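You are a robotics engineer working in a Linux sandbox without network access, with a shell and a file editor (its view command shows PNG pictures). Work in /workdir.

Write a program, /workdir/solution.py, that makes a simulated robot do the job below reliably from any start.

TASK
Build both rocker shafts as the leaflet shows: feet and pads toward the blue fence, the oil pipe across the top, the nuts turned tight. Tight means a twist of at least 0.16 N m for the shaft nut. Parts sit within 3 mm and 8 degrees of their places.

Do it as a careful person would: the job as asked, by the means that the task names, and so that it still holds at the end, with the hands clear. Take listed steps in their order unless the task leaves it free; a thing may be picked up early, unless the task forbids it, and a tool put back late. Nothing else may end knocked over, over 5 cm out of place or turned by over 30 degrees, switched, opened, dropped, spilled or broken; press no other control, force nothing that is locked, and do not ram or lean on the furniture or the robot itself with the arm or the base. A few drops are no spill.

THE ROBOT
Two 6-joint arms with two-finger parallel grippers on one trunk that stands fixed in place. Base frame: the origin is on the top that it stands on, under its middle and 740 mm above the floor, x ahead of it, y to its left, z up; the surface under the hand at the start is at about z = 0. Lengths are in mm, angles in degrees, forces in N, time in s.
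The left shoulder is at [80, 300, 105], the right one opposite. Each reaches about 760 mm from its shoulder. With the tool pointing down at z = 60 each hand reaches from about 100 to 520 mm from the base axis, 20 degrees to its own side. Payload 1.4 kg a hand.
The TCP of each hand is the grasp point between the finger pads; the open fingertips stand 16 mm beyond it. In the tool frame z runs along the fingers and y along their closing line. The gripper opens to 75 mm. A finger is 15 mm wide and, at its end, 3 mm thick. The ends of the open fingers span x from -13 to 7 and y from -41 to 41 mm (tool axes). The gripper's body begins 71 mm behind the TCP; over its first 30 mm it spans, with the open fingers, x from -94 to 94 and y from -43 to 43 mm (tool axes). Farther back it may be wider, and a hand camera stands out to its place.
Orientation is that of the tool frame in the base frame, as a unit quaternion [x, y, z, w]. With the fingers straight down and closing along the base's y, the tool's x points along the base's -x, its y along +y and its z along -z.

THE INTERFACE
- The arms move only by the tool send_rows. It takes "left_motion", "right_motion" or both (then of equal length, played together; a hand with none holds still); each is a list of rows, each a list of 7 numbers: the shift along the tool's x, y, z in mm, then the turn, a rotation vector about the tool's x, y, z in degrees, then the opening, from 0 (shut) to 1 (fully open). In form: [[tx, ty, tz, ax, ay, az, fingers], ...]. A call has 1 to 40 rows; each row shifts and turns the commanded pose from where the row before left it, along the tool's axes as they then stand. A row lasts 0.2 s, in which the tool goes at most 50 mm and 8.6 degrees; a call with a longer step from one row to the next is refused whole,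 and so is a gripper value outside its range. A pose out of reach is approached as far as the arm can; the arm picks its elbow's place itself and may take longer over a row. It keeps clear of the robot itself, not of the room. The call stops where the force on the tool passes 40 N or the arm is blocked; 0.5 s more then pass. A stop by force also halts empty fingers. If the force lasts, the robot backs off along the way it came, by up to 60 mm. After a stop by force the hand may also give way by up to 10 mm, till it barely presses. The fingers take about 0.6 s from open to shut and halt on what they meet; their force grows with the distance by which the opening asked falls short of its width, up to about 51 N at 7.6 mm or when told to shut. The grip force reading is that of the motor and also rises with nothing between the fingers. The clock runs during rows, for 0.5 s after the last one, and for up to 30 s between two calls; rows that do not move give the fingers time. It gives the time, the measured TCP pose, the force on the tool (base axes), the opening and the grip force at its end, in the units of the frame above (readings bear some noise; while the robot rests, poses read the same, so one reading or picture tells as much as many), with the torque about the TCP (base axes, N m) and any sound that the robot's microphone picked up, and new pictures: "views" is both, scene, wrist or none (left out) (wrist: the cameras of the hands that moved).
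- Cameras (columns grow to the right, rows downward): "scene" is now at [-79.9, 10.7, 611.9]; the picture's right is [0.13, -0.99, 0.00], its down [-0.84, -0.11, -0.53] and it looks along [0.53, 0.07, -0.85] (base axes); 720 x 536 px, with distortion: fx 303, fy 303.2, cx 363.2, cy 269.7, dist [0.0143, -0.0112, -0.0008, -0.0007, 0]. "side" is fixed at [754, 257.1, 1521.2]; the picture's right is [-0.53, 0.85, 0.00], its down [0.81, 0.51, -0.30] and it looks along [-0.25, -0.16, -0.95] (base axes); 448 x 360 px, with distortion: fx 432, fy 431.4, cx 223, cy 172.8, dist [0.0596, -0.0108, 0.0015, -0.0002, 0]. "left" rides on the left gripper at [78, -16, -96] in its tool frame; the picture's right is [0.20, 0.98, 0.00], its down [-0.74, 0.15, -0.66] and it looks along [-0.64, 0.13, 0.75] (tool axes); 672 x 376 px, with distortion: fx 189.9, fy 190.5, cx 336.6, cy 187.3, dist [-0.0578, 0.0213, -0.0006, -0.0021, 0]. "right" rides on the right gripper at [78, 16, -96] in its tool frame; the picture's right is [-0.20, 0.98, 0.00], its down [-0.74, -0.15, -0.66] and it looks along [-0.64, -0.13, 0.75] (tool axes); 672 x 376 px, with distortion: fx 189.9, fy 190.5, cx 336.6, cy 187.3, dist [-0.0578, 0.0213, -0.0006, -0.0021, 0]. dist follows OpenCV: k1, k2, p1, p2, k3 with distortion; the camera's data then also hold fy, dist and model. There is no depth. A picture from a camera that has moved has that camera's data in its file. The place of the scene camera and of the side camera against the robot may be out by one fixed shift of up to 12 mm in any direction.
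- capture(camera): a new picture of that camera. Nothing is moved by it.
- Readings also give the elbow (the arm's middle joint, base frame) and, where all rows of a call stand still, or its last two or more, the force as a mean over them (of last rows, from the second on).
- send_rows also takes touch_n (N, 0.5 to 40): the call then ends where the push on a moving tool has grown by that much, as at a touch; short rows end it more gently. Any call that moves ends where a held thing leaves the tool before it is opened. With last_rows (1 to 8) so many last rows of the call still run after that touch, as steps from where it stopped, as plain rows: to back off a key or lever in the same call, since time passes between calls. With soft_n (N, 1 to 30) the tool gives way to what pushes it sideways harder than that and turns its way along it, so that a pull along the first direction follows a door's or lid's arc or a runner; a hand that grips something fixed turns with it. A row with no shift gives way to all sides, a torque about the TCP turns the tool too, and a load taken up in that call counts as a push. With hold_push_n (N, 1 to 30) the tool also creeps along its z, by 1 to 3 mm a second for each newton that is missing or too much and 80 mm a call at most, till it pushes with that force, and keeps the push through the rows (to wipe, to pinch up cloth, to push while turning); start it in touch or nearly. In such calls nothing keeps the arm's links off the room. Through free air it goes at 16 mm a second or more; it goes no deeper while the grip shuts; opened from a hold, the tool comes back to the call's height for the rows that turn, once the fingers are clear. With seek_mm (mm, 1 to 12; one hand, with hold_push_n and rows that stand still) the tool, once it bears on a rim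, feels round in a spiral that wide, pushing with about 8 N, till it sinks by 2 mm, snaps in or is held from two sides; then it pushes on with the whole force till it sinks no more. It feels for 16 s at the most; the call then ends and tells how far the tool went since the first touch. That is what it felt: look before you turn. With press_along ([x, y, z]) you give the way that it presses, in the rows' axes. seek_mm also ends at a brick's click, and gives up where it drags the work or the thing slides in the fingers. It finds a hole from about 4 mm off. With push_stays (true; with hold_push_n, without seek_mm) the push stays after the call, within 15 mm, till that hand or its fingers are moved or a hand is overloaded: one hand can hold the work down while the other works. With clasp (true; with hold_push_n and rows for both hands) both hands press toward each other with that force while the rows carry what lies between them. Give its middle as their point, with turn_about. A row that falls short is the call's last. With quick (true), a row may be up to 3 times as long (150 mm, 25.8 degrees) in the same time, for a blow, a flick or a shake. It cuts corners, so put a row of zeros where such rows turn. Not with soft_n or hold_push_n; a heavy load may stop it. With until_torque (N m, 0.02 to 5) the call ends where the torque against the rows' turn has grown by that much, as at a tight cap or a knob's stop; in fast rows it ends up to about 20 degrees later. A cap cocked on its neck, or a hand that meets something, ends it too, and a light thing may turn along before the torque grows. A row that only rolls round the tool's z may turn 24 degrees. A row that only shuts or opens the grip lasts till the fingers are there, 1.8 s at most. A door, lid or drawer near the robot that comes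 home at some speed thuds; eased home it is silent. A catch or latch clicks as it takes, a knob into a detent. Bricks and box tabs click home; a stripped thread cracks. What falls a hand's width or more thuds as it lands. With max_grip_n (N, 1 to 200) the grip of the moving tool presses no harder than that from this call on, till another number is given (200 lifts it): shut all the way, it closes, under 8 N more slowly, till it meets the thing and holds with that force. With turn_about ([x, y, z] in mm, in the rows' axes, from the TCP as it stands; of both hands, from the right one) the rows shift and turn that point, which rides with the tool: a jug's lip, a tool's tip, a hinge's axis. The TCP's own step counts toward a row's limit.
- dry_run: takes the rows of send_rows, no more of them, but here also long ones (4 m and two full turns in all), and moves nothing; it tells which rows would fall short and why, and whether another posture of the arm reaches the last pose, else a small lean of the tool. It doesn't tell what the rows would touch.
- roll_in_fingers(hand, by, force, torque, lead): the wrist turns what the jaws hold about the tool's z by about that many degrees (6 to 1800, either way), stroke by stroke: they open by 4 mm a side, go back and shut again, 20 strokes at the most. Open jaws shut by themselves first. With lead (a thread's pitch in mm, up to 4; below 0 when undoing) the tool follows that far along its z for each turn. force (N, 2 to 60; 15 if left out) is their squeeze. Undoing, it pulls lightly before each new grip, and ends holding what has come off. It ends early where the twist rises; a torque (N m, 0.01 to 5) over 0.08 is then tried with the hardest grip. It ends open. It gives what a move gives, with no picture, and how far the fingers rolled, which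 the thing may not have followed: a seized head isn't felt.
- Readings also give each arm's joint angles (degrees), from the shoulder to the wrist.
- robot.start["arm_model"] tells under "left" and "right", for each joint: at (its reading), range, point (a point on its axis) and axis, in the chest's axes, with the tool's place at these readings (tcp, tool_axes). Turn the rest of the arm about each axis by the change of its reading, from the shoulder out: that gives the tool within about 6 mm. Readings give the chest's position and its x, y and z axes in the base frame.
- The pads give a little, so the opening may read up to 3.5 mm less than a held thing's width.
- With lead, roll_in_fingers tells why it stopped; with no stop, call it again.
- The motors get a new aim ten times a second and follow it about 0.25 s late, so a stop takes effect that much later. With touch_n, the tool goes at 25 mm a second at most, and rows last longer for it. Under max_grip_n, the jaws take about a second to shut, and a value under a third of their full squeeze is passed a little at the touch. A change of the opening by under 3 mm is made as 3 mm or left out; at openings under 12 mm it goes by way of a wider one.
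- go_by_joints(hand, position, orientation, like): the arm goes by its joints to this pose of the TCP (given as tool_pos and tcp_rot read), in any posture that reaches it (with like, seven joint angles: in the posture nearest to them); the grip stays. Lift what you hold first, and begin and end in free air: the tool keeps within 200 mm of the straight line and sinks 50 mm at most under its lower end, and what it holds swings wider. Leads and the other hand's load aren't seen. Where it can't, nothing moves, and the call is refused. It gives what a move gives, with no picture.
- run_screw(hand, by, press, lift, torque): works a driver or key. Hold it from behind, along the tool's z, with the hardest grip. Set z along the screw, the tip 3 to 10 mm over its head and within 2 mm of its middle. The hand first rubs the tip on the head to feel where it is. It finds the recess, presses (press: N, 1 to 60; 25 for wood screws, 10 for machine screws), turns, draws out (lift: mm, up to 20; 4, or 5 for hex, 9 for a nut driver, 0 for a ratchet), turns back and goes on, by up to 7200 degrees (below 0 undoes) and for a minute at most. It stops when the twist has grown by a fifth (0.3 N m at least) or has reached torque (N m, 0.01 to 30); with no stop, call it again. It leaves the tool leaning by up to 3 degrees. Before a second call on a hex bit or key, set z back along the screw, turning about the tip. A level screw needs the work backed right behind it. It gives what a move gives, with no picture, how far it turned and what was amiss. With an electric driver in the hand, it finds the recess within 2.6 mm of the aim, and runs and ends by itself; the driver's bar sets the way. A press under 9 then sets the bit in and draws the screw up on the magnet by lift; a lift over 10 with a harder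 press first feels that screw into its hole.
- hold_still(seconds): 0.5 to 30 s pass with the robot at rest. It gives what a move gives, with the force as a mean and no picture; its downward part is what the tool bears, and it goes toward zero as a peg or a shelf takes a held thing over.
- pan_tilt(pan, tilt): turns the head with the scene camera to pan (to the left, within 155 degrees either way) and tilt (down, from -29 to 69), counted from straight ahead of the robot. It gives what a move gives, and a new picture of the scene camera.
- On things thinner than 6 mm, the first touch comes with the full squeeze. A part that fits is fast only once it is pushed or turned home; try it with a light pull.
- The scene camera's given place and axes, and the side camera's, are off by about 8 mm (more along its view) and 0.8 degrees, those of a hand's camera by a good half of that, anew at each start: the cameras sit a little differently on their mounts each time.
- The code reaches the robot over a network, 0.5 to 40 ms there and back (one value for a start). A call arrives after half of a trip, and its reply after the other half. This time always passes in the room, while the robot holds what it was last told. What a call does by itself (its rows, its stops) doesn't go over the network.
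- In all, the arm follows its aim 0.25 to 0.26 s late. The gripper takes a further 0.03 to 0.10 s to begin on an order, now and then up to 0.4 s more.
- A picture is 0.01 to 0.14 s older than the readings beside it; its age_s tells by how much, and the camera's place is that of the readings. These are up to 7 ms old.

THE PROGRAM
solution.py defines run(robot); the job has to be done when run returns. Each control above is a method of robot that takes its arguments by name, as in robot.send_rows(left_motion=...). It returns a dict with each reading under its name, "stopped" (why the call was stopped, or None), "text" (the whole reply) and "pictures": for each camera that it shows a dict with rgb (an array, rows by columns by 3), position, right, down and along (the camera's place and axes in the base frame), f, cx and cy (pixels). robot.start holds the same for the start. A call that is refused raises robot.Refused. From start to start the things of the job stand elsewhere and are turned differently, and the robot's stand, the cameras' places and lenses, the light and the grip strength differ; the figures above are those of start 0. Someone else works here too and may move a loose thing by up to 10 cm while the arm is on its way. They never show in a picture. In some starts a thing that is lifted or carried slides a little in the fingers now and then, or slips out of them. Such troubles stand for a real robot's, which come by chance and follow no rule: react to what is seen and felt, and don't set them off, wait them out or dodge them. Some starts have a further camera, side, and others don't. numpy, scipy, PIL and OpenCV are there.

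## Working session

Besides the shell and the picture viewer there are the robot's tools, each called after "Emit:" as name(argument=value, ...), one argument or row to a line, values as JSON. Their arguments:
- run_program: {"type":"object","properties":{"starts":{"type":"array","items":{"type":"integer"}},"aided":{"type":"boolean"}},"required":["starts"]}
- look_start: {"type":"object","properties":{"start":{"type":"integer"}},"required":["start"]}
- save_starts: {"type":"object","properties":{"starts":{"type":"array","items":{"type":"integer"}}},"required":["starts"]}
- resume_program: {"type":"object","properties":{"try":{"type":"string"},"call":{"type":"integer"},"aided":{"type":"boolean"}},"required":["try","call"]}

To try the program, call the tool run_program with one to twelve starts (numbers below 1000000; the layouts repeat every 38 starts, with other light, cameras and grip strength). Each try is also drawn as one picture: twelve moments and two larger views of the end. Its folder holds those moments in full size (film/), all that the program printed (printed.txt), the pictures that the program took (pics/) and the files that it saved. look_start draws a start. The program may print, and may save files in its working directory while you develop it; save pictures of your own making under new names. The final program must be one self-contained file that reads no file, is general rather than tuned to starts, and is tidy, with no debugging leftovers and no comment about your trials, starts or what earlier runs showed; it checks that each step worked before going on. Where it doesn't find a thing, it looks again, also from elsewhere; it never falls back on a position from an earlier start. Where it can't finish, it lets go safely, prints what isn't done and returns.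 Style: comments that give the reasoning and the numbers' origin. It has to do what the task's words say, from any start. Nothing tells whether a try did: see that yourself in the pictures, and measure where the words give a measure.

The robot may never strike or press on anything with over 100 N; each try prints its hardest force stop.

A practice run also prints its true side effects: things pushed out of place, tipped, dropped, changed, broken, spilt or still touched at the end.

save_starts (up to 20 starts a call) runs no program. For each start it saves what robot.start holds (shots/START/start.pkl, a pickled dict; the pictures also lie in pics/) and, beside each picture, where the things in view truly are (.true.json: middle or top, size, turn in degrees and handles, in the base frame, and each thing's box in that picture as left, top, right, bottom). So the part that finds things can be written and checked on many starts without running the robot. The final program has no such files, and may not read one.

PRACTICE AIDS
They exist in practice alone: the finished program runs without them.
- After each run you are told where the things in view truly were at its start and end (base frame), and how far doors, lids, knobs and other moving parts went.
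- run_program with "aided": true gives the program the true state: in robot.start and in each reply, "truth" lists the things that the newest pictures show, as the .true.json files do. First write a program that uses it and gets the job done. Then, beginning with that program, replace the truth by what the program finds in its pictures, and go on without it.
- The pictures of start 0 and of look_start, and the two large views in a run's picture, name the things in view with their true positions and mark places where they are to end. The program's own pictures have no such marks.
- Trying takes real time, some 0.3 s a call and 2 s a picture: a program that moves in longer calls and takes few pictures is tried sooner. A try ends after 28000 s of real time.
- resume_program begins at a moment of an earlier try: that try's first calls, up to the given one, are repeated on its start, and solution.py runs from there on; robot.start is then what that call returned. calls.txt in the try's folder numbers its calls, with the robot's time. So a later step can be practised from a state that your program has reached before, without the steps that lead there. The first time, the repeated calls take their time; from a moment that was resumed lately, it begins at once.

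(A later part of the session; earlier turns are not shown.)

```bash
cd /workdir; cat src/f_*.py src/g_*.py src/h_*.py
```

```text
# ----------------------------------------------------------------------------
# One arm: moves that allow for its joints' friction, and pictures that correct its readings.
# ----------------------------------------------------------------------------
class Trouble(Exception):
    """A step didn't work out; the caller looks again and tries anew."""


FULL_GAP = 75.0
BACKLASH = np.array([0.2, 0.04, 0.03, 0.04, 0.05, 0.03])    # degrees each way, seen in pictures


class Arm:
    def __init__(self, robot, hand):
        self.robot, self.hand, self.chain = robot, hand, Chain(hand)
        self.mount, self.sample_view = nominal_mount(hand), None    # that view has the open gripper masked
        self.opening = FULL_GAP
        self.play, self.motors = np.zeros(6), None
        self.read(robot.start)
        self.command = None     # the commanded joints; unknown at first and after a stop

    def read(self, reply):
        rot = Rotation.from_quat(reply[self.hand + "_tcp_rot"]).as_matrix()
        motors = inverse(self.hand, pose(rot, reply[self.hand + "_tool_pos"]))
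        if self.motors is not None:
            self.play = np.clip(self.play + motors - self.motors, -BACKLASH, BACKLASH)
            self.chain.moved(norm((motors - self.motors) * JOINT_TRAVEL))
        self.motors, self.q = motors, motors - self.play
        self.gap = reply[self.hand + "_finger_gap"]
        self.force = np.array(reply[self.hand + "_wrist_force"])
        self.torque = np.array(reply[self.hand + "_wrist_torque"])

    @property
    def tool(self):
        return self.chain.tool(self.q)

    def lag(self, q, way):
        """By how much the joints trail their command (degrees) when they have moved this way.

        It is friction, which grows with a joint's load, and a little sag; fitted to many stops.
        """
        levers = gravity_levers(self.hand, q)
        return (way * ([0.38, 0.45, 0.55, 0.62, 0.5, 0.65] + np.abs(levers) * [0, 0.95, 1.05, 0, 5, 0])
                - levers * [0, 0.35, 0.5, 2, 10, 0])

    def rest_command(self):
        """Rows count from the commanded pose, which can't be read: set it to where the arm is."""
        tool = forward(self.hand, np.clip(self.motors, JOINT_LOW + 1, JOINT_HIGH - 1))
        like = [*self.motors[:2], 0.0, *self.motors[2:]]
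        self.command = inverse(self.hand, tool)
        self.read(self.robot.go_by_joints(
            hand=self.hand, position=tool[:3, 3].tolist(), like=[float(a) for a in like],
            orientation=Rotation.from_matrix(tool[:3, :3]).as_quat().tolist()))

    def send(self, commands, **options):
        """One row for each set of commanded joints. Tells whether a stop asked for has ended it."""
        commands = self.split(np.clip(commands, JOINT_LOW + 0.1, JOINT_HIGH - 0.1))
        poses = forward(self.hand, np.vstack([self.command, commands]))
        rows = np.c_[six(inv(poses[:-1]) @ poses[1:]), np.full(len(commands), self.opening / FULL_GAP)]
        for first in range(0, len(rows), 40):
            reply = self.robot.send_rows(**{self.hand + "_motion": rows[first:first + 40].tolist()},
                                         **options)
            self.read(reply)
            if reply["stopped"]:
                self.rest_command()
                if options.keys() & {"touch_n", "until_torque"}:
                    return True
                raise Trouble("the %s arm was stopped: %s" % (self.hand, reply["stopped"]))
        self.command = commands[-1]
        return False

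    def follow(self, postures, stride, rest=3, **options):
        """Go through closely spaced postures at stride mm a row, easing in and out, and rest.

        Each joint's command leads by its lag. A joint that goes on the way it came keeps the lag
        that it has, for the first degrees.
        """
        if self.command is None:
            self.rest_command()
        postures = np.vstack([self.q, postures])
        moves = six(inv(forward(self.hand, postures[:-1])) @ forward(self.hand, postures[1:]))
        # A row may turn 8.6 degrees and go 50 mm, so a degree counts like 6 mm.
        way = np.r_[0, np.cumsum(np.maximum(norm(moves[:, :3], axis=1), 6 * norm(moves[:, 3:], axis=1)))]
        count = int(way[-1] / stride) + 2
        speeds = np.minimum(1, np.minimum(np.arange(count) + 1, count - np.arange(count)) / 2.2)
        marks = np.cumsum(speeds) / speeds.sum() * way[-1]
        stations = np.array([np.interp(marks, way, joint) for joint in postures.T]).T
        lag = self.command - self.motors
        came = np.sign(lag) * (np.abs(lag) > 0.5 * np.abs(self.lag(self.q, np.sign(lag))))
        extra = np.clip(lag - self.lag(self.q, came), -0.5, 0.5)
        at, command, commands = self.q.copy(), self.command.copy(), []
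        for station in stations:
            moving = np.abs(station - at) * JOINT_TRAVEL > 0.4
            going = np.sign(station - at)
            extra = extra * np.where(moving, (going == came) * np.exp(-np.abs(station - at) / 12), 1)
            command = np.where(moving, station + going * BACKLASH + self.lag(station, going) + extra, command)
            at = np.where(moving, station, at)
            commands.append(command)
        return self.send(commands + [command] * rest, **options)

    def split(self, commands):
        """Halve the rows that are too long for the robot."""
        commands = np.vstack([self.command, commands])
        while True:
            poses = forward(self.hand, commands)
            moves = six(inv(poses[:-1]) @ poses[1:])
            long = np.flatnonzero((norm(moves[:, :3], axis=1) > 49) | (norm(moves[:, 3:], axis=1) > 8.5))
            if not len(long):
                return commands[1:]
            commands = np.insert(commands, long + 1, (commands[long] + commands[long + 1]) / 2, 0)

    def travel(self, goal, room, balls=None, stride=40):
        """Go to the posture goal by a clear way."""
        fingers = finger_balls(self.gap)
        balls = fingers if balls is None else np.vstack([fingers, balls])
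        for margin in (25, 12):
            way = find_way(room, self.chain, self.q, goal, balls, margin)
            if way is not None:
                return self.follow(np.vstack([joint_line(a, b, 8)[1:] for a, b in zip(way, way[1:])]), stride)
        raise Trouble("no clear way for the %s arm" % self.hand)

    def glide(self, *tools, stride=8, **options):
        """Go through these true poses in straight lines."""
        poses = [self.tool]
        for tool in tools:
            poses += list(between(poses[-1], tool, int(norm(six(inv(poses[-1]) @ tool)) / 3) + 1))
        postures = self.chain.solve(np.array(poses[1:]))
        if leeway(postures).min() < min(-1.0, leeway(self.q) - 1):
            raise Trouble("the %s arm can't reach there" % self.hand)
        return self.follow(postures, stride, **options)

    def settle(self, tool, within=1.5, tries=4):
        """Nudge the joints through their friction till the tool is at this pose. In free air only.

        The shoulder and the elbow stick and slip in jumps of 3 mm or so; what is left after them
        is taken out by the wrist, at the price of a slight tilt.
        """
        for _ in range(tries):
            off = tool[:3, 3] - self.tool[:3, 3]
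            if norm(off * (1, 1, 0.6)) < within:
                break
            need = self.chain.solve(tool) - self.q
            need[:3] *= np.abs(need[:3]) > (0.25, 0.35, 0.35)
            slopes = (self.chain.tool(self.q + np.eye(6)) - self.tool)[:, :3, 3].T
            left, wrist = (off - slopes @ need) * (1, 1, 0.3), slopes[:, 3:5] * np.c_[[1, 1, 0.3]]
            need[3:5] += np.linalg.solve(wrist.T @ wrist + np.eye(2), wrist.T @ left)
            way = np.sign(need)
            # A joint that turns back is asked a little too little, so that it doesn't overshoot.
            lead = way * np.maximum((self.command - self.motors) * way, 0.8 * self.lag(self.q, way) * way)
            self.send([np.where(np.abs(need) * JOINT_TRAVEL > 0.35,
                                self.q + need + way * BACKLASH + lead,
                                self.motors + 0.8 * (self.command - self.motors))] * 3)

    def grip(self, opening, **options):
        if self.command is None:
            self.rest_command()
        self.opening = opening
        self.send(np.array([self.command] * 2), **options)

    def look(self):
        """A picture of the hand camera, placed by what is known of the arm so far."""
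        view = View(self.robot.capture(camera=self.hand)["pictures"][self.hand])
        view.cover_gripper(self.mount, self.gap)
        view.frame = self.tool @ self.mount
        return view

    def sight(self, view, shape, frame, free=(1e-3, 1e-3, 1e-3), blockers=(), search=None):
        """Fit a shape that lies at about frame, with this spread of x, y and yaw."""
        tool, prior = self.tool, np.zeros((9, 9))
        prior[:6, :6], prior[6:, 6:] = self.chain.doubt(self.q), np.diag(np.square(free))
        fit = Fit(view, shape, lambda x: inv(tool @ nudge(x[..., :6]) @ self.mount) @ frame
                  @ flat(x[..., 6], x[..., 7], 0, x[..., 8]), prior, blockers)
        if search:
            fit.search(search)
        return fit.refine()

    def learn(self, fit):
        """Correct the arm by a fit from sight; gives the shape's pose."""
        self.chain.learn(self.q, fit.x[:6], fit.covariance()[:6, :6])
        fit.view.frame = self.tool @ self.mount
        return fit.view.frame @ fit.frame_of(fit.x)


# ----------------------------------------------------------------------------
# Choosing holds. A part stays level, so one hold has to do both where it lies and where it goes.
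# ----------------------------------------------------------------------------
HOVER = 45.0        # the hand looks at a part from this far over its hold
OVER_STUD = STUD_TOP + 14
SPARE = 20.0        # the fingers open this much wider than the part to take it
LET_GO = 7.0        # and this much to let it go next to the fence
NUT_SPARE = 12.0    # and this much to swing round a nut's corners


def comfort(chain, room, tools, gap):
    """A mark for each of the tool's poses: -inf where it is out of reach or too near something."""
    q = chain.solve(tools)
    marks = np.minimum(leeway(q), 14) / 2
    good = marks > 1
    marks[~good] = -np.inf
    if good.any():
        bulk = room.bulk(chain, q[good])
        tips = room.tips(chain, tools[good], finger_balls(gap), bench=False)
        marks[good] += np.where((bulk > 5) & (tips > 1.5),
                                np.minimum(bulk, 25) / 2.5 + np.minimum(tips, 8), -np.inf)
    return marks


def bench_marks(chain, room, kind, frames, wanted=None):
    """marks[frame, turn, hold]: how well the hand takes the part there, or sets it down."""
    frames = frames[:, None] @ flat(0, 0, 0, kind.turns)
    marks = np.full(frames.shape[:2] + (len(kind.holds),), -np.inf)
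    for k in np.flatnonzero(np.isfinite(wanted)) if wanted is not None else range(len(kind.holds)):
        hold = kind.holds[k]
        tools = hold.at(frames.reshape(-1, 4, 4))
        low = comfort(chain, room, tools, hold.width + SPARE)
        good = np.isfinite(low)
        low[good] = np.minimum(low[good], comfort(chain, room, shifted(tools[good], (0, 0, HOVER)),
                                                  hold.width + SPARE))
        marks[..., k] = low.reshape(frames.shape[:2]) - hold.awkward
    return marks


def shaft_marks(chain, room, kind, seat):
    """marks[turn, hold] for putting a part on its seat, and how far over it the hand must let go.

    The fence and the shaft's top keep the gripper from the lower seats; the part slides the rest.
    """
    heights = np.r_[np.arange(OVER_STUD - seat[2, 3], 0, -4.0), 0]
    marks = np.full((len(kind.turns), len(kind.holds)), -np.inf)
    drops = np.zeros(marks.shape)
    for (i, yaw), (k, hold) in product(enumerate(kind.turns), enumerate(kind.holds)):
        tools = seat @ flat(0, 0, heights, yaw) @ hold.tool
        reach = leeway(chain.solve(tools)).min() if hold.pitch >= 20 else 0
        if reach < 3:
            continue
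        clear = np.isfinite(comfort(chain, room, tools, hold.width + LET_GO))
        last = np.argmin(np.r_[clear, False]) - 1
        # The part must be well on the shaft by then; the pipe and the nuts go all the way.
        if last >= 0 and heights[last] <= max(0, SHOULDER_Z - 25 - seat[2, 3]):
            drops[i, k] = heights[last]
            # A steep hand sees the part and the stud from above, not edge on.
            marks[i, k] = min(reach, 12) - 0.25 * heights[last] - 0.3 * hold.pitch
    return marks, drops


def best_of(marks):
    """The highest mark and its indices."""
    return (marks.max(), *np.unravel_index(marks.argmax(), marks.shape))


def widest_swing(chain, room, seat):
    """The hold on a nut that can turn it farthest in one stroke: its mark, the hold and the headings."""
    headings = np.arange(-60, 241, 5.0)
    best = (-np.inf, None, None)
    for hold in NUT.holds[1:]:
        marks = np.min([comfort(chain, room, seat @ flat(0, 0, z, headings) @ hold.tool, hold.width + NUT_SPARE)
                        for z in (0, 12, OVER_STUD - seat[2, 3])], 0)
        for count in (23, 21, 13, 11):      # strokes of 110, 100, 60 or 50 degrees
            spans = np.lib.stride_tricks.sliding_window_view(marks, count).min(1)
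            mark = spans.max() + 0.6 * count - 0.2 * hold.pitch
            if mark > best[0]:
                best = (mark, hold, headings[[spans.argmax() + count - 1, spans.argmax()]])
    return best


# ----------------------------------------------------------------------------
# Finding the loose parts. The bench is green, and so are the parts' sides, which mirror it; but
# their top faces are grey, black or brass, so these stand out in red against green.
# ----------------------------------------------------------------------------
FOUND = 0.5     # the share of a shape's edges that a picture shows where the thing is there
CELL = 2.0      # mm; the bench is searched in a view from straight above, with cells of this size
MAP_STEP = 10.0
BENCH = np.stack(np.meshgrid(np.arange(-40, 901, MAP_STEP), np.arange(-800, 801, MAP_STEP), [0.0]), -1)[:, :, 0]


class Part:
    """trust tells how well it was seen; from 1 on there is no doubt of its kind and pose."""

    def __init__(self, kind, frame, trust=0.0):
        self.kind, self.frame, self.trust = kind, frame, trust

    def outline(self):
        """Its discs: x, y and radius."""
        return np.c_[place(self.frame, self.kind.discs[:, :3] * (1, 1, 0))[:, :2], self.kind.discs[:, 2]]

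    def overlaps(self, other):
        a, b = self.outline()[:, None], other.outline()
        return (norm(a[..., :2] - b[:, :2], axis=2) < a[..., 2] + b[:, 2] - 5).any()


def templates(kind):
    """For each yaw: weights that add up the top face and take off a band round it.

    The band counts more than the face, so that the edge of a large grey thing scores nothing.
    """
    reach = np.ceil(((norm(kind.discs[:, :2], axis=1) + kind.discs[:, 2]).max() + 6) / CELL) * CELL
    steps = np.arange(-reach, reach + 0.1, CELL)
    grid = np.stack(np.meshgrid(steps, steps, [kind.height - 3.0]), -1).reshape(-1, 3)
    out = {}
    for yaw in np.arange(0, kind.period or 1, 4 if kind is PIPE else 10):
        points = grid @ turn(2, yaw)
        outside = np.min([(points @ planes[:, :3].T - planes[:, 3])[:, :-2].max(1)
                          for planes in kind.shape.solids], 0)
        face = (outside < -0.3) & (np.min([norm(points[:, :2] - (x, 0), axis=1) - r
                                           for x, r in kind.bores], 0) > 0.3)
        band = (outside > 1.2) & (outside < 5.5)
        out[yaw] = (face / face.sum() - 1.25 * band / band.sum()).reshape(len(steps), -1).astype(np.float32)
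    return out


TEMPLATES = {kind: templates(kind) for kind in KINDS}


def against_bench(view):
    """A picture's brightness and redness over those of the bench."""
    green = (view.tones[..., 1] < -0.2) & (view.tones[..., 2] < 0.05) & (view.mask == 0)
    level = np.median(view.tones[green], 0) if green.any() else np.zeros(3)
    return view.tones - level.astype(np.float32)


def pixel_size(eye, focal, points):
    """How many mm a pixel covers on level faces at these points, the slant taken in."""
    far = norm(points - eye, axis=-1)
    return far / focal * np.sqrt(far / np.maximum(eye[..., 2] - points[..., 2], 1))


def colour_doubt(part, view, tones):
    """By how much the colours speak against a part. The bounds are those of some 700 sightings."""
    kind = part.kind
    bright, _, blue = np.median(sample(tones, view.project(place(part.frame, kind.face))), 0)
    doubt = 4 * max(0, blue + 0.1 if kind in (WASHER, PIPE) else -0.02 - blue)       # brass or steel
    low, high = {PEDESTAL: (-0.1, 1), INLET: (-0.2, 1), EXHAUST: (-2, -0.3), SLEEVE: (-2, 0),
                 NUT: (-0.4, 1)}.get(kind, (-2, 1))
    if kind is WASHER:      # the blue of the rack shows through it
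        hole = view.project(place(part.frame, np.c_[circle(0, 0, 4), np.full(16, 2)]))
        doubt += 0.3 * ((np.median(sample(tones, hole)[:, 2]) > 0.03) != (part.frame[2, 3] > 0))
    return doubt + 0.7 * max(0, low - bright, bright - high)


def judge(view, tones, kind, frame, contrast):
    """Fit a part's edges from about this pose, and tell how far it can be trusted."""
    camera = inv(view.frame) @ frame
    fit = Fit(view, kind.shape, lambda x: camera @ flat(x[..., 0], x[..., 1], 0, x[..., 2]),
              [2.5, 2.5, 6 if kind.period else 1e-3]).refine((1.5, 1.0, 0.7, 0.6))
    part = Part(kind, frame @ flat(*fit.x[:2], 0, fit.x[2]))
    # What is seen with its surroundings cut off may be a piece of something larger.
    around = np.vstack([np.c_[circle(x, y, radius + 6, 8), np.full(8, top)] for x, y, radius, top in kind.discs])
    whole = view.shows(view.project(place(part.frame, around))).mean()
    blur = pixel_size(view.frame[:3, 3], view.focal[0], frame[:3, 3])
    match = fit.support + 0.5 * contrast - colour_doubt(part, view, tones) - (1 - whole)
    part.features = (match, contrast, fit.support, colour_doubt(part, view, tones), whole, blur)
    if fit.support > FOUND and match > 0.7:
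        # Coarse pictures flatter a fit, and a small ring also fits the hub of a large part.
        part.trust = (match + 0.3 - 0.2 * max(blur, 1.2) + 0.08 * (len(kind.discs) > 1)
                      + 0.25 * (kind is PIPE))
    return part


def find_parts(view, coarsest):
    """The parts that a picture shows at a pixel size up to coarsest."""
    tones = against_bench(view)
    grey, brass = (np.clip((tones[..., 1] - low) / span, 0, 1) for low, span in ((0.08, 0.26), (0.2, 0.35)))
    eye = view.frame[:3, 3]
    near = BENCH[view.shows(view.project(BENCH)) & (pixel_size(eye, view.focal[0], BENCH) < coarsest)]
    if not len(near):
        return []
    xs, ys = (np.arange(near[:, k].min() - 60, near[:, k].max() + 60, CELL) for k in (0, 1))
    found = []
    for kind, z in [(kind, 0) for kind in KINDS] + [(WASHER, RACK_Z)]:
        grid = np.stack(np.meshgrid(xs, ys, [z + kind.height - 1.0]), -1)[:, :, 0]
        pixels = view.project(grid)
        shown = view.shows(pixels)
        above = np.where(shown, sample(brass if kind in (WASHER, PIPE) else grey, pixels), 0.2)
        scores = np.array([cv2.filter2D(above.astype(np.float32), -1, t) for t in TEMPLATES[kind].values()])
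        best = scores.max(0) * (shown & (pixel_size(eye, view.focal[0], grid) < coarsest))
        peaks = np.argwhere((best > 0.27) & (best == cv2.dilate(best, np.ones((9, 9)))))
        for i, j in sorted(map(tuple, peaks), key=lambda at: -best[at])[:24]:
            frame = flat(xs[j], ys[i], z, list(TEMPLATES[kind])[scores[:, i, j].argmax()])
            if colour_doubt(Part(kind, frame), view, tones) < 0.45:
                # Seen from afar, a rocker's two ends look much alike.
                found += [judge(view, tones, kind, frame @ flat(0, 0, 0, yaw), best[i, j])
                          for yaw in {INLET: (0, 180), EXHAUST: (0, 180), NUT: (0, 30)}.get(kind, (0,))]
    return without_doubles([part for part in found if part.trust > 0])


def without_doubles(parts):
    kept = []
    for part in sorted(parts, key=lambda part: -part.trust):
        if not any(part.overlaps(other) for other in kept):
            kept.append(part)
    return kept


class Bench:
    """The loose parts, and maps of the bench: how sharply it was seen, what is bare, what stands on it."""

    def __init__(self, fixture):
        self.parts = []
        self.blur = np.full(BENCH.shape[:2], np.inf)
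        self.bare, self.taken = np.zeros(self.blur.shape, bool), np.zeros(self.blur.shape, bool)
        self.behind = place(inv(fixture), BENCH)[..., 1] > PLATE[3] + 30
        self.to_large = np.full(self.blur.shape, 999, np.float32)

    def take_in(self, view, coarsest):
        """Bring the parts and the maps up to date with a picture in which all else is masked."""
        eye = view.frame[:3, 3]
        for part in self.parts:     # what should show and doesn't, loses its trust
            points = place(part.frame, part.kind.balls[:, :3])
            if (view.shows(view.project(points)).all()
                    and pixel_size(eye, view.focal[0], points).max() < 0.8 * coarsest):
                part.trust -= 0.35
        found = find_parts(view, coarsest)
        note("  found", [(p.kind.name[:3], *p.frame[:2, 3].round().astype(int).tolist(), round(float(p.trust), 2)) for p in found], parts=(view, found))
        self.parts = without_doubles(found + [part for part in self.parts if part.trust > 0.1])
        pixels = view.project(BENCH + (0, 0, 10))
        blur = pixel_size(eye, view.focal[0], BENCH)
        shown = view.shows(pixels) & (blur < coarsest)
        inside = cv2.erode(shown.astype(np.uint8), np.ones((5, 5))) > 0
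        self.blur = np.where(inside, np.minimum(self.blur, blur), self.blur)

    def map_things(self, view):
        """Note from a head camera picture what is bare and where large things stand (the leaflet,
        boxes, the back rail). With no depth, all that they hide counts as theirs."""
        pixels = view.project(BENCH)
        _, red, blue = np.moveaxis(sample(cv2.blur(against_bench(view), (3, 3)), pixels), -1, 0)
        shown = view.shows(pixels)
        self.bare |= shown & (red < 0.15) & (np.abs(blue) < 0.12)
        self.taken |= shown & (red > 0.24)
        large = cv2.morphologyEx((self.taken & ~self.bare & self.behind).astype(np.uint8),
                                 cv2.MORPH_OPEN, np.ones((6, 6)))
        self.to_large = MAP_STEP * (cv2.distanceTransform(1 - large, cv2.DIST_L2, 5) - 0.5)

    def look_up(self, chart, points):
        return sample(chart, (points[..., :2] - BENCH[0, 0, :2]) / MAP_STEP, outside=999)

    def big(self, balls):
        return np.minimum(self.look_up(self.to_large, balls) - balls[..., 3], 99)

    def is_bare(self, balls):
        bare = cv2.medianBlur(self.bare.astype(np.uint8), 3)
        return MAP_STEP * self.look_up(cv2.distanceTransform(bare, cv2.DIST_L2, 5), balls) > balls[..., 3] + 10


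def lookouts(arm, room, points, sizes, weights, blockers):
    """Clear postures from which the arm's camera shows these balls, and how well it shows each.

    The arm's present posture is the first of them.
    """
    draw = np.random.default_rng(int(arm.q.sum() * 100) % 1000)
    count = 9000
    around = points[draw.choice(len(points), count, p=weights / weights.sum())]
    q = arm.chain.solve(pose(attitude(draw.uniform(-180, 180, count), draw.uniform(0, 50, count)),
                             around + draw.uniform((-220, -220, 20), (220, 220, 230), (count, 3))))
    q = np.vstack([arm.q, q[leeway(q) > 5]])
    cameras = arm.chain.tool(q) @ arm.mount
    seen = place(inv(cameras), points)
    margin = sample(cv2.distanceTransform(1 - arm.sample_view.mask, cv2.DIST_L2, 3), arm.sample_view.pixels(seen))
    focal = arm.sample_view.focal[0]
    blur = pixel_size(cameras[:, None, :3, 3], focal, points)
    # Near the picture's rim things are drawn larger, by their depth rather than their distance.
    quality = (seen[..., 2] > 70) * (margin * seen[..., 2] > sizes * focal) * np.clip(2.4 - blur, 0, 1.5)
    best = np.argsort(-(quality @ weights)[1:])[:500] + 1
    best = np.r_[0, best[room.clearance(arm.chain, q[best], finger_balls(FULL_GAP)) > 28][:120]]
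    for k in best:
        for shape, frame in blockers:
            back = inv(frame)
            quality[k] *= ~shape.hides(place(back, cameras[k, None, :3, 3])[0], place(back, points))
    return q[best], quality[best]
```

```bash
cd /workdir; cat src/i_*.py src/j_*.py
```

```text
# ----------------------------------------------------------------------------
# What a hand does with a part.
# ----------------------------------------------------------------------------
CLOSE_SEARCH = ((1.5, 1000, 1.0),)
CLOSE_WIDTHS = (1.5, 1.2, 0.9, 0.7, 0.6, 0.6)
TIGHT = 0.16        # N m, as asked; twice that is applied, since the reading is a rough one
THREAD_PITCH = 1.75     # an M12 thread: the nut is 19 mm across its flats
NUT_HOME = 5.0      # a nut that stops higher than this over the pipe is merely stuck

# The bores have only half a millimetre of play, less than the arm can aim. So a part comes down
# tilted and a little off, is swept across till its low rim catches the shaft, which centres it,
# and is then righted. Columns: height over the shaft's rim, shift toward the hand, tilt (near
# side low), shift to the left, roll (left side low), swing about the shaft.
ROUND_ENTRY = [(3, 2.5, 7, 0, 0, 0), (-5, 2.5, 7, 0, 0, 0), (-7, -4, 7, 0, 0, 0), (-14, -2, 0, 0, 0, 0),
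               (-20, 0, 0, 0, 0, 0)]
ENTRIES = {
    # The foot passes the fence by under a millimetre, so this sweep runs along the fence.
    PEDESTAL: [(6, 3, -1, 0, 0, 0), (-4, 3, -1, 0, 0, 0), (-6, 0, -1, 2, 4, 0), (-7, -2, 0, 2, 5, 0),
               (-8, -2, 0, -4, 5, 0), (-14, -1, 0, -2, 0, 0), (-20, 0, 0, 0, 0, 0)],
    # The near eye goes on first, then the far one is swung across its stud.
    PIPE: [(3, 2, 4, 0, 0, 0), (-4, 2, 4, 0, 0, 0), (-5, -3, 4, 0, 0, 0), (-8, -1, 3, 0, 3, 1.2),
           (-11, 0, 0.5, 0, 3, 1.2), (-12, 0, 0, 0, 3, -1.2), (-15, 0, 0, 0, 0, -0.5), (-19, 0, 0, 0, 0, 0)],
    NUT: [(3, 2, 8, 0, 0, 0), (-4, 2, 8, 0, 0, 0), (-5, -3, 8, 0, 0, 0), (-8, -1.5, 0, 0, 0, 0),
          (-10, 0, 0, 0, 0, 0)]}


def heading_of(tool):
    """The way that the hand faces; the closing line lies across it."""
    return np.degrees(np.arctan2(-tool[0, 1], tool[1, 1]))


class Hand(Arm):
    """An arm with its load: kind is the part that it holds, hold the tool's pose in that part's frame."""

    def __init__(self, robot, hand):
        super().__init__(robot, hand)
        self.kind, self.hold, self.width = None, None, 0.0

    @property
    def part(self):
        return self.tool @ inv(self.hold)

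    def load_balls(self):
        return None if self.kind is None else carried(inv(self.hold), self.kind.balls)

    def grips(self):
        """The pads give a little, so the opening reads up to 3.5 mm under the part's width."""
        return self.width - 5 < self.gap < self.width + 3.5

    def see_load(self, view, spread):
        """Correct the hold by a picture. The pads leave the part free along and about the heading's
        level and upright axes only, and a loose fit would lock on the wrong rim; hence the spreads."""
        middle = flat(0, 0, self.kind.middle, heading_of(self.hold))
        camera = inv(self.hold @ self.mount)
        fits = [Fit(view, self.kind.shape, lambda x: camera @ middle @ nudge(x) @ inv(middle), wide)
                .search(rounds).refine(CLOSE_WIDTHS) for wide, rounds in (
                    (np.multiply(spread, [1, 0.3, 1.5, 0.3, 1.5, 2]), ((1.5, 1000, 0.8),)),
                    ([4, 0.4, 4, 0.8, 8, 5], ((2.5, 3000, 1.0), (1.5, 1500, 0.3))))]
        fit = fits[int(fits[1].support > fits[0].support + 0.08)]    # it may have slid in the fingers
        note("  load", fits[0].x, fits[0].support, "wide", fits[1].x, fits[1].support, fit=fit)
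        if fit.support < 0.42:
            raise Trouble("the %s doesn't sit in the fingers as it should" % self.kind.name)
        self.hold = inv(self.mount @ fit.frame_of(fit.x))

    def take(self, part, turn_by, hold, room):
        """Pick a loose part up; it is looked at twice on the way, as it may have been moved."""
        kind = part.kind
        frame = part.frame @ flat(0, 0, 0, turn_by)
        self.travel(self.chain.solve(shifted(hold.at(frame), (0, 0, HOVER))), room)
        self.grip(min(FULL_GAP, hold.width + SPARE))
        for free, search in (((6, 6, 12 if kind is NUT else 6), ((3, 3000, 1.2), (1.5, 1500, 0.4))),
                             ((1.5, 1.5, 2), CLOSE_SEARCH)):
            fit = self.sight(self.look(), kind.shape, frame, free[:2] + (free[2] if kind.period else 1e-3,),
                             search=search)
            note("  see", kind.name, fit.x, fit.support, fit=fit)
            if fit.support < FOUND:
                raise Trouble("the %s isn't where it was" % kind.name)
            frame = part.frame = self.learn(fit)
            target = hold.at(frame)
            if self.tool[2, 3] > target[2, 3] + HOVER / 2:
                self.glide(shifted(target, (0, 0, 24)), shifted(target, (0, 0, 2)))
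                if self.tool[2, 3] > target[2, 3] + 10:
                    raise Trouble("the fingers met something beside the %s" % kind.name)
            self.settle(target, 1.5 if self.tool[2, 3] > target[2, 3] - 1 else 1.0)
        # The closing fingers push the part to the middle between them.
        grasp = inv(frame) @ self.tool
        self.hold = grasp @ pose(at=(0, (inv(grasp) @ hold.middle)[1], 0))
        self.width = hold.width
        self.grip(0)
        note("  grasp off", six(inv(target) @ self.tool), "gap", self.gap)
        if not self.grips():
            raise Trouble("the fingers missed the %s" % kind.name)
        self.kind = kind
        self.glide(shifted(self.tool, (0, 0, HOVER)))
        self.see_load(self.look(), 1.5)

    def let_go(self, spare):
        """The arm is eased first: opened under load, it would spring on against the work."""
        self.rest_command()
        self.kind = None
        self.grip(min(FULL_GAP, self.width + spare))

    def set_down(self, frame, room):
        """Put the load on the bench; gives the pose in which it lies."""
        target = frame @ self.hold
        self.travel(self.chain.solve(shifted(target, (0, 0, HOVER))), room, self.load_balls())
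        self.see_load(self.look(), 1)
        target = frame @ self.hold
        self.glide(shifted(target, (0, 0, 15)), shifted(target, (0, 0, -3)), stride=6)
        lies = self.part
        note("  set down", six(inv(frame) @ lies))
        if lies[2, 3] > 8:
            raise Trouble("something is in the way on the bench")
        self.let_go(SPARE)
        self.glide(shifted(self.tool, (0, 0, HOVER)), stride=12)
        return flat(*lies[:2, 3], 0, yaw_of(lies))

    def aim(self, work):
        """One picture gives the load's place in the hand and the hand's place at the fixture."""
        view = self.look()
        self.see_load(view, 1)
        work.sight(self, view)

    def thread(self, work, seat, drop, room):
        """Put the load on its shaft or stud, lower it to drop over its seat and let it go."""
        kind = self.kind
        on_stud = kind in (PIPE, NUT)
        rim = STUD_TOP if on_stud else SHOULDER_Z
        heading = heading_of(inv(work.fixture) @ seat @ self.hold)
        x = (inv(work.fixture) @ seat)[0, 3]
        if kind is PIPE:
            heading = 180 * round(heading / 180)
            x = SHAFT_X[heading != 0]
        axis = work.fixture @ flat(x, 0, 0, 90 if kind is PEDESTAL else heading)
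        level = shifted(seat, (0, 0, -seat[2, 3]))

        def at(z, back=0, tilt=0, side=0, roll=0, swing=0):
            return (axis @ pose(turn(2, swing) @ turn(1, -tilt) @ turn(0, -roll), (-back, side, z))
                    @ inv(axis) @ level @ self.hold)

        def height():
            return self.part[2, 3]

        self.travel(self.chain.solve(at(OVER_STUD, 0, 3)), room, self.load_balls())
        self.aim(work)
        self.settle(at(STUD_TOP + 8, 0, 3), 1.5)
        ready = (STUD_TOP + 5, 1.5, 3) if on_stud else (SHOULDER_Z + 12, 1.5, 2)
        if not on_stud:
            self.glide(at(STUD_TOP - 6, 0, 2), at(*ready), stride=6)
            if height() > STUD_TOP - 6:
                raise Trouble("the %s didn't go over the stud" % kind.name)
        entry = np.array(ENTRIES.get(kind, ROUND_ENTRY), float) + (rim, 0, 0, 0, 0, 0)
        # Should it miss, the next tries go a little to either side.
        for back, side in ((0, 0), (0, 0), (0, 1.5), (0, -1.5), (1.5, 0), (-1.5, 0)):
            self.aim(work)
            self.settle(at(*ready, side), 1.0)
            self.glide(*[at(*step) for step in entry + (0, back, 0, side, 0, 0)], stride=4)
            note("  entry", six(inv(level) @ self.part), self.force)
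            if height() < rim - (4 if kind is NUT else 9):
                break
            self.glide(at(rim + 4), at(*ready), stride=6)
        else:
            raise Trouble("the %s doesn't go on" % kind.name)
        last = seat[2, 3] + drop
        if kind is not NUT:
            for z in np.linspace(height(), last, int(max(0, height() - last) / 30) + 2)[1:]:
                self.glide(at(z))
                note("  down", z, six(inv(level) @ self.part), self.force)
                if height() > z + 10:
                    raise Trouble("the %s jams on the shaft" % kind.name)
        self.let_go(LET_GO)
        self.glide(at(OVER_STUD), stride=14)

    def square(self, work, seat, room, airspace):
        """Turn a rocker true on its shaft: both fingertips push its front, either side of the hub."""
        gap, short = 42.0, 12.0
        pitches = np.arange(25, 60, 5.0)
        back = np.c_[FINGER_BACK, 0 * FINGER_Z, FINGER_Z]
        tools = []
        for rot in attitude(90, pitches):
            # The tips reach 9 mm down the rocker's side, which stands 8.7 mm before the shaft.
            edge = back @ rot.T
            reach = np.interp(edge[0, 2] + np.array([0, 9]), edge[:, 2], edge[:, 1]).max()
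            tools.append(seat @ pose(rot, (0, -8.7 - reach, 5 - edge[0, 2])))
        way = seat[:3, 1]
        marks = np.minimum(*[comfort(self.chain, room, shifted(np.array(tools), -d * way), gap)
                             for d in (short, 45)])
        if not np.isfinite(marks.max()):
            return False
        tool = tools[marks.argmax()]
        self.grip(gap)
        self.travel(self.chain.solve(shifted(tool, -45 * way)), airspace)
        work.sight(self, self.look())
        self.glide(shifted(tool, -short * way))
        self.settle(shifted(tool, -short * way), 1.2)
        self.glide(shifted(tool, 3 * way), stride=3)
        note("  square", pitches[marks.argmax()], six(inv(tool) @ self.tool), self.force)
        self.glide(shifted(tool, -45 * way))
        return True

    def see_nut(self, work, frame, spread):
        """The pose of a nut on its stud, from about this one; spread is that of its height."""
        view = self.look()
        work.sight(self, view)
        camera = inv(view.frame) @ frame
        fit = Fit(view, NUT.shape, lambda x: camera @ flat(*np.moveaxis(x, -1, 0)), [0.5, 0.5, spread, 25])
        fit.search(((1.5, 3000, 1.0),)).refine(CLOSE_WIDTHS)
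        note("  nut", fit.x, fit.support, frame[2, 3] + fit.x[2], fit=fit)
        if fit.support < FOUND:
            raise Trouble("the nut isn't on its stud")
        return frame @ flat(0, 0, *fit.x[2:])

    def tighten(self, work, seat, hold, headings, room):
        """Run a nut down in strokes and turn it tight. Gives the twist.

        The wrist can't point straight down at this height, so the whole hand swings round the stud.
        """
        first, last = headings
        self.width, friction = hold.width, 0.15

        def at(z, heading):
            return seat @ flat(0, 0, z - seat[2, 3], heading) @ hold.tool

        def heading():
            return wrap(heading_of(inv(seat) @ self.tool) - 90) + 90

        def swing(z, to, **options):
            return self.glide(*[at(z, h) for h in np.linspace(
                heading(), to, int(abs(to - heading()) / 10) + 2)[1:]], **options)

        def close_on(z, to):
            swing(z, to, stride=45)
            self.settle(at(z, to), 2, 2)
            self.grip(0)
            if not self.grips():
                raise Trouble("the fingers missed the nut")

        self.grip(hold.width + NUT_SPARE)
        self.travel(self.chain.solve(at(OVER_STUD, first)), room)
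        nut = self.see_nut(work, shifted(seat, (0, 0, 8)), 5)
        self.glide(at(nut[2, 3], first))
        for stroke in range(70):
            # A free nut is turned square by the closing fingers, so any heading will do for it.
            close_on(nut[2, 3], first)
            met = swing(nut[2, 3] - 1.5, last, stride=45, until_torque=0.22)
            note("  stroke", stroke, heading(), self.torque, met, self.gap)
            friction = friction if met else self.torque[2]
            self.let_go(NUT_SPARE)
            nut = shifted(nut, (0, 0, -THREAD_PITCH * (first - heading()) / 360))
            if met or stroke % 4 == 0:
                nut = self.see_nut(work, nut, 2)
            if not met or nut[2, 3] > seat[2, 3] + NUT_HOME:
                continue
            # That stop lets the arm spring back, which may loosen the nut. So the last bit is done
            # slowly, from a fresh grip on the flats, and the arm is only eased after it.
            close_on(nut[2, 3], first + 10 - (first + 10 - yaw_of(inv(seat) @ nut)) % 60)
            for by in (2, 3.5, 5, 6.5, 8, 10, 12):
                swing(nut[2, 3], max(heading() - by, last - 10), stride=6)
                twist = self.torque[2] - friction
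                note("  tight", by, heading(), self.torque, self.gap)
                if twist > 2 * TIGHT:
                    break
            self.let_go(NUT_SPARE)
            if twist > 2 * TIGHT:
                self.glide(at(OVER_STUD, heading()), stride=12)
                return twist
        raise Trouble("the nut doesn't come home")


# ----------------------------------------------------------------------------
# The job.
# ----------------------------------------------------------------------------
# The leaflet's steps, each for the IN and the EX shaft.
LAYERS = [(PEDESTAL, PEDESTAL), (WASHER, WASHER), (INLET, EXHAUST), (SLEEVE, SLEEVE),
          (INLET, EXHAUST), (WASHER, WASHER), (PEDESTAL, PEDESTAL), (PIPE,), (NUT, NUT)]
PARK = np.array([100.0, -10, 100, 85, 0, 0])    # the left arm's: upright and turned aside
ASKEW = 3.0         # a rocker that is turned by more is set true; 8 degrees are allowed
GOOD = 12.0         # a mark from which a part is taken straight to its shaft


class Work:
    """The fixture, and the parts that are on it so far."""

    def __init__(self, fixture):
        self.fixture, self.fitted, self.tops = fixture, [], [SEAT_Z, SEAT_Z]

    def seat(self, kind, shaft):
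        return self.fixture @ flat(0 if kind is PIPE else SHAFT_X[shaft], 0, self.tops[shaft])

    def add(self, kind, shaft):
        self.fitted.append(Part(kind, self.seat(kind, shaft)))
        for k in (0, 1) if kind is PIPE else (shaft,):
            self.tops[k] += kind.height

    def blocks(self):
        return (fixture_blocks(self.fixture) + [b for x in SHAFT_X for b in shaft_blocks(self.fixture, x)]
                + [b for part in self.fitted for b in part.kind.blocks(part.frame)])

    def blockers(self, frame, without=None):
        return [(part.kind.shape, inv(frame) @ part.frame) for part in self.fitted if part is not without]

    def sight(self, arm, view, search=((2, 800, 1.0),)):
        """Correct the arm by the fixture's edges in a picture of its camera."""
        blockers = self.blockers(self.fixture)
        if arm.kind is not None:
            blockers.append((arm.kind.shape, inv(self.fixture) @ arm.part))
        fit = arm.sight(view, fixture_shape(self.tops), self.fixture, blockers=blockers, search=search)
        note("  fixture", fit.x[:6], fit.support, fit.count, fit=fit)
        if fit.support > FOUND and fit.count > 40:
            arm.learn(fit)

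    def measure(self, view, part):
        """Fit a part that should be on its seat: x, y, z and yaw."""
        camera = inv(view.frame) @ part.frame
        blockers = self.blockers(part.frame, part) + [(fixture_shape(), inv(part.frame) @ self.fixture)]
        fit = Fit(view, part.kind.shape, lambda x: camera @ flat(*np.moveaxis(x, -1, 0)),
                  [0.7, 0.7, 1, 9 if part.kind in (INLET, EXHAUST) else 1], blockers)
        fit.search(CLOSE_SEARCH).refine(CLOSE_WIDTHS)
        note("  seated", part.kind.name, fit.x, fit.support, fit.count, fit=fit)
        return fit


class Job:
    def __init__(self, robot):
        self.robot = robot
        self.arms = {hand: Hand(robot, hand) for hand in SIDE}
        self.work, self.bench, self.busy = None, None, None

    def room(self, without=None):
        """What is there to keep clear of."""
        return Room(self.work.blocks() + [b for part in self.bench.parts if part is not without
                                          for b in part.kind.blocks(part.frame)], self.bench.big)

    def airspace(self):
        """The room for travelling: loose parts may have been moved, so all the bench is kept clear of."""
        return Room(self.work.blocks() + [post(0, 0, 2000, 28)], self.bench.big)

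    def park(self, arm):
        arm.travel(PARK * [SIDE[arm.hand], 1, 1, 1, 1, 1], self.airspace(), arm.load_balls())
        arm.command = None      # a stop of the other arm resets this one's command too

    def use(self, arm):
        """One arm works at a time."""
        if self.busy not in (None, arm):
            self.park(self.busy)
        self.busy = arm
        return arm

    def free_spots(self, kind, without, count):
        """Poses on the bench with room all round for a part of this kind."""
        draw = np.random.default_rng(len(self.work.fitted))
        spots = np.c_[draw.uniform(120, 520, 2000), draw.uniform(-450, 450, 2000), np.zeros(2000),
                      np.full(2000, (norm(kind.discs[:, :2], axis=1) + kind.discs[:, 2]).max())]
        gaps = self.room(without).gaps(spots, bench=False)
        spots = spots[(gaps > 22) & self.bench.is_bare(spots)][:count]
        return flat(*spots[:, :3].T, draw.uniform(0, 360, len(spots)))

    def plan(self, kind, seat):
        """The best way to get a part of this kind onto the seat.

        Gives the loose part, the arm, the turn that it takes the part by, the hold, and either the
        pose on the shaft with the drop, or a place on the bench from where it can be taken better.
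        """
        parts = [part for part in self.bench.parts if part.kind is kind]
        if not parts:
            raise Trouble("no %s is in sight" % kind.name)
        arms = list(self.arms.values())
        shaft = {arm: shaft_marks(arm.chain, self.room(), kind, seat) for arm in arms}
        source = {(part, arm): bench_marks(arm.chain, self.room(part), kind, part.frame[None])[0]
                  for part in parts for arm in arms}
        best = (-np.inf, None)
        for (part, arm), marks in source.items():
            mark, k = best_of(marks.max(0) + shaft[arm][0].max(0) + (arm is self.busy))
            i = shaft[arm][0][:, k].argmax()
            if mark > best[0]:
                best = (mark, (part, arm, kind.turns[marks[:, k].argmax()], kind.holds[k],
                               seat @ flat(0, 0, 0, kind.turns[i]), shaft[arm][1][i, k]))
        ideal = 25 + max(marks.max() for marks, _ in shaft.values())
        note("plan", kind.name, "direct", best[0], "ideal", ideal)
        for part in parts if best[0] < ideal - GOOD else ():
            room, spots = self.room(part), self.free_spots(kind, part, 150 if len(kind.turns) < 3 else 40)
            onward = np.max([(bench_marks(arm.chain, room, kind, spots, shaft[arm][0].max(0))
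                              + shaft[arm][0].max(0)).max((1, 2)) for arm in arms], 0)
            spots, onward = spots[np.argsort(-onward)[:30]], -np.sort(-onward)[:30]
            for arm in arms:
                taken = source[part, arm]
                marks = np.minimum(bench_marks(arm.chain, room, kind, spots, taken.max(0)), taken.max(0))
                mark, spot, i, k = best_of(np.minimum(marks + ideal - 25, onward[:, None, None])
                                           + 0.1 * (marks + onward[:, None, None]) - 5 - GOOD / 2)
                if mark > best[0]:
                    best = (mark, (part, arm, kind.turns[taken[:, k].argmax()], kind.holds[k],
                                   spots[spot] @ flat(0, 0, 0, kind.turns[i]), None))
        if best[1] is None:
            raise Trouble("no %s can be reached" % kind.name)
        note("  chosen", best[0], best[1][1].hand, best[1][0].frame[:2, 3], "pitch", best[1][3].pitch,
             "heading", heading_of(best[1][3].tool), "to", best[1][4][:2, 3], yaw_of(best[1][4]), "drop", best[1][5])
        return best[1]

    def fit(self, kind, shaft):
        """One step of the leaflet."""
        for _ in range(3):
            part, arm, turn_by, hold, goal, drop = self.plan(kind, self.work.seat(kind, shaft))
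            self.use(arm).take(part, turn_by, hold, self.airspace())
            self.bench.parts.remove(part)
            if drop is not None:
                break
            self.bench.parts.append(Part(kind, arm.set_down(goal, self.airspace())))
        else:
            raise Trouble("the %s can't be got into a good grip" % kind.name)
        arm.thread(self.work, goal, drop, self.airspace())
        if kind is NUT:
            seat = self.work.seat(kind, shaft)
            ways = {arm: widest_swing(arm.chain, self.room(), seat) for arm in self.arms.values()}
            arm = max(ways, key=lambda arm: ways[arm][0])
            note("  swing", arm.hand, ways[arm][0], ways[arm][1].pitch, ways[arm][2])
            twist = self.use(arm).tighten(self.work, seat, *ways[arm][1:], self.airspace())
            print("nut turned tight with %.2f N m" % twist)
        self.work.add(kind, shaft)
        part = self.work.fitted[-1]
        for _ in range(3):
            view = arm.look()
            self.work.sight(arm, view)
            fit = self.work.measure(view, part)
            if kind not in (INLET, EXHAUST) or abs(fit.x[3]) < ASKEW:
                break
            arm.square(self.work, part.frame, self.room(), self.airspace())
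```

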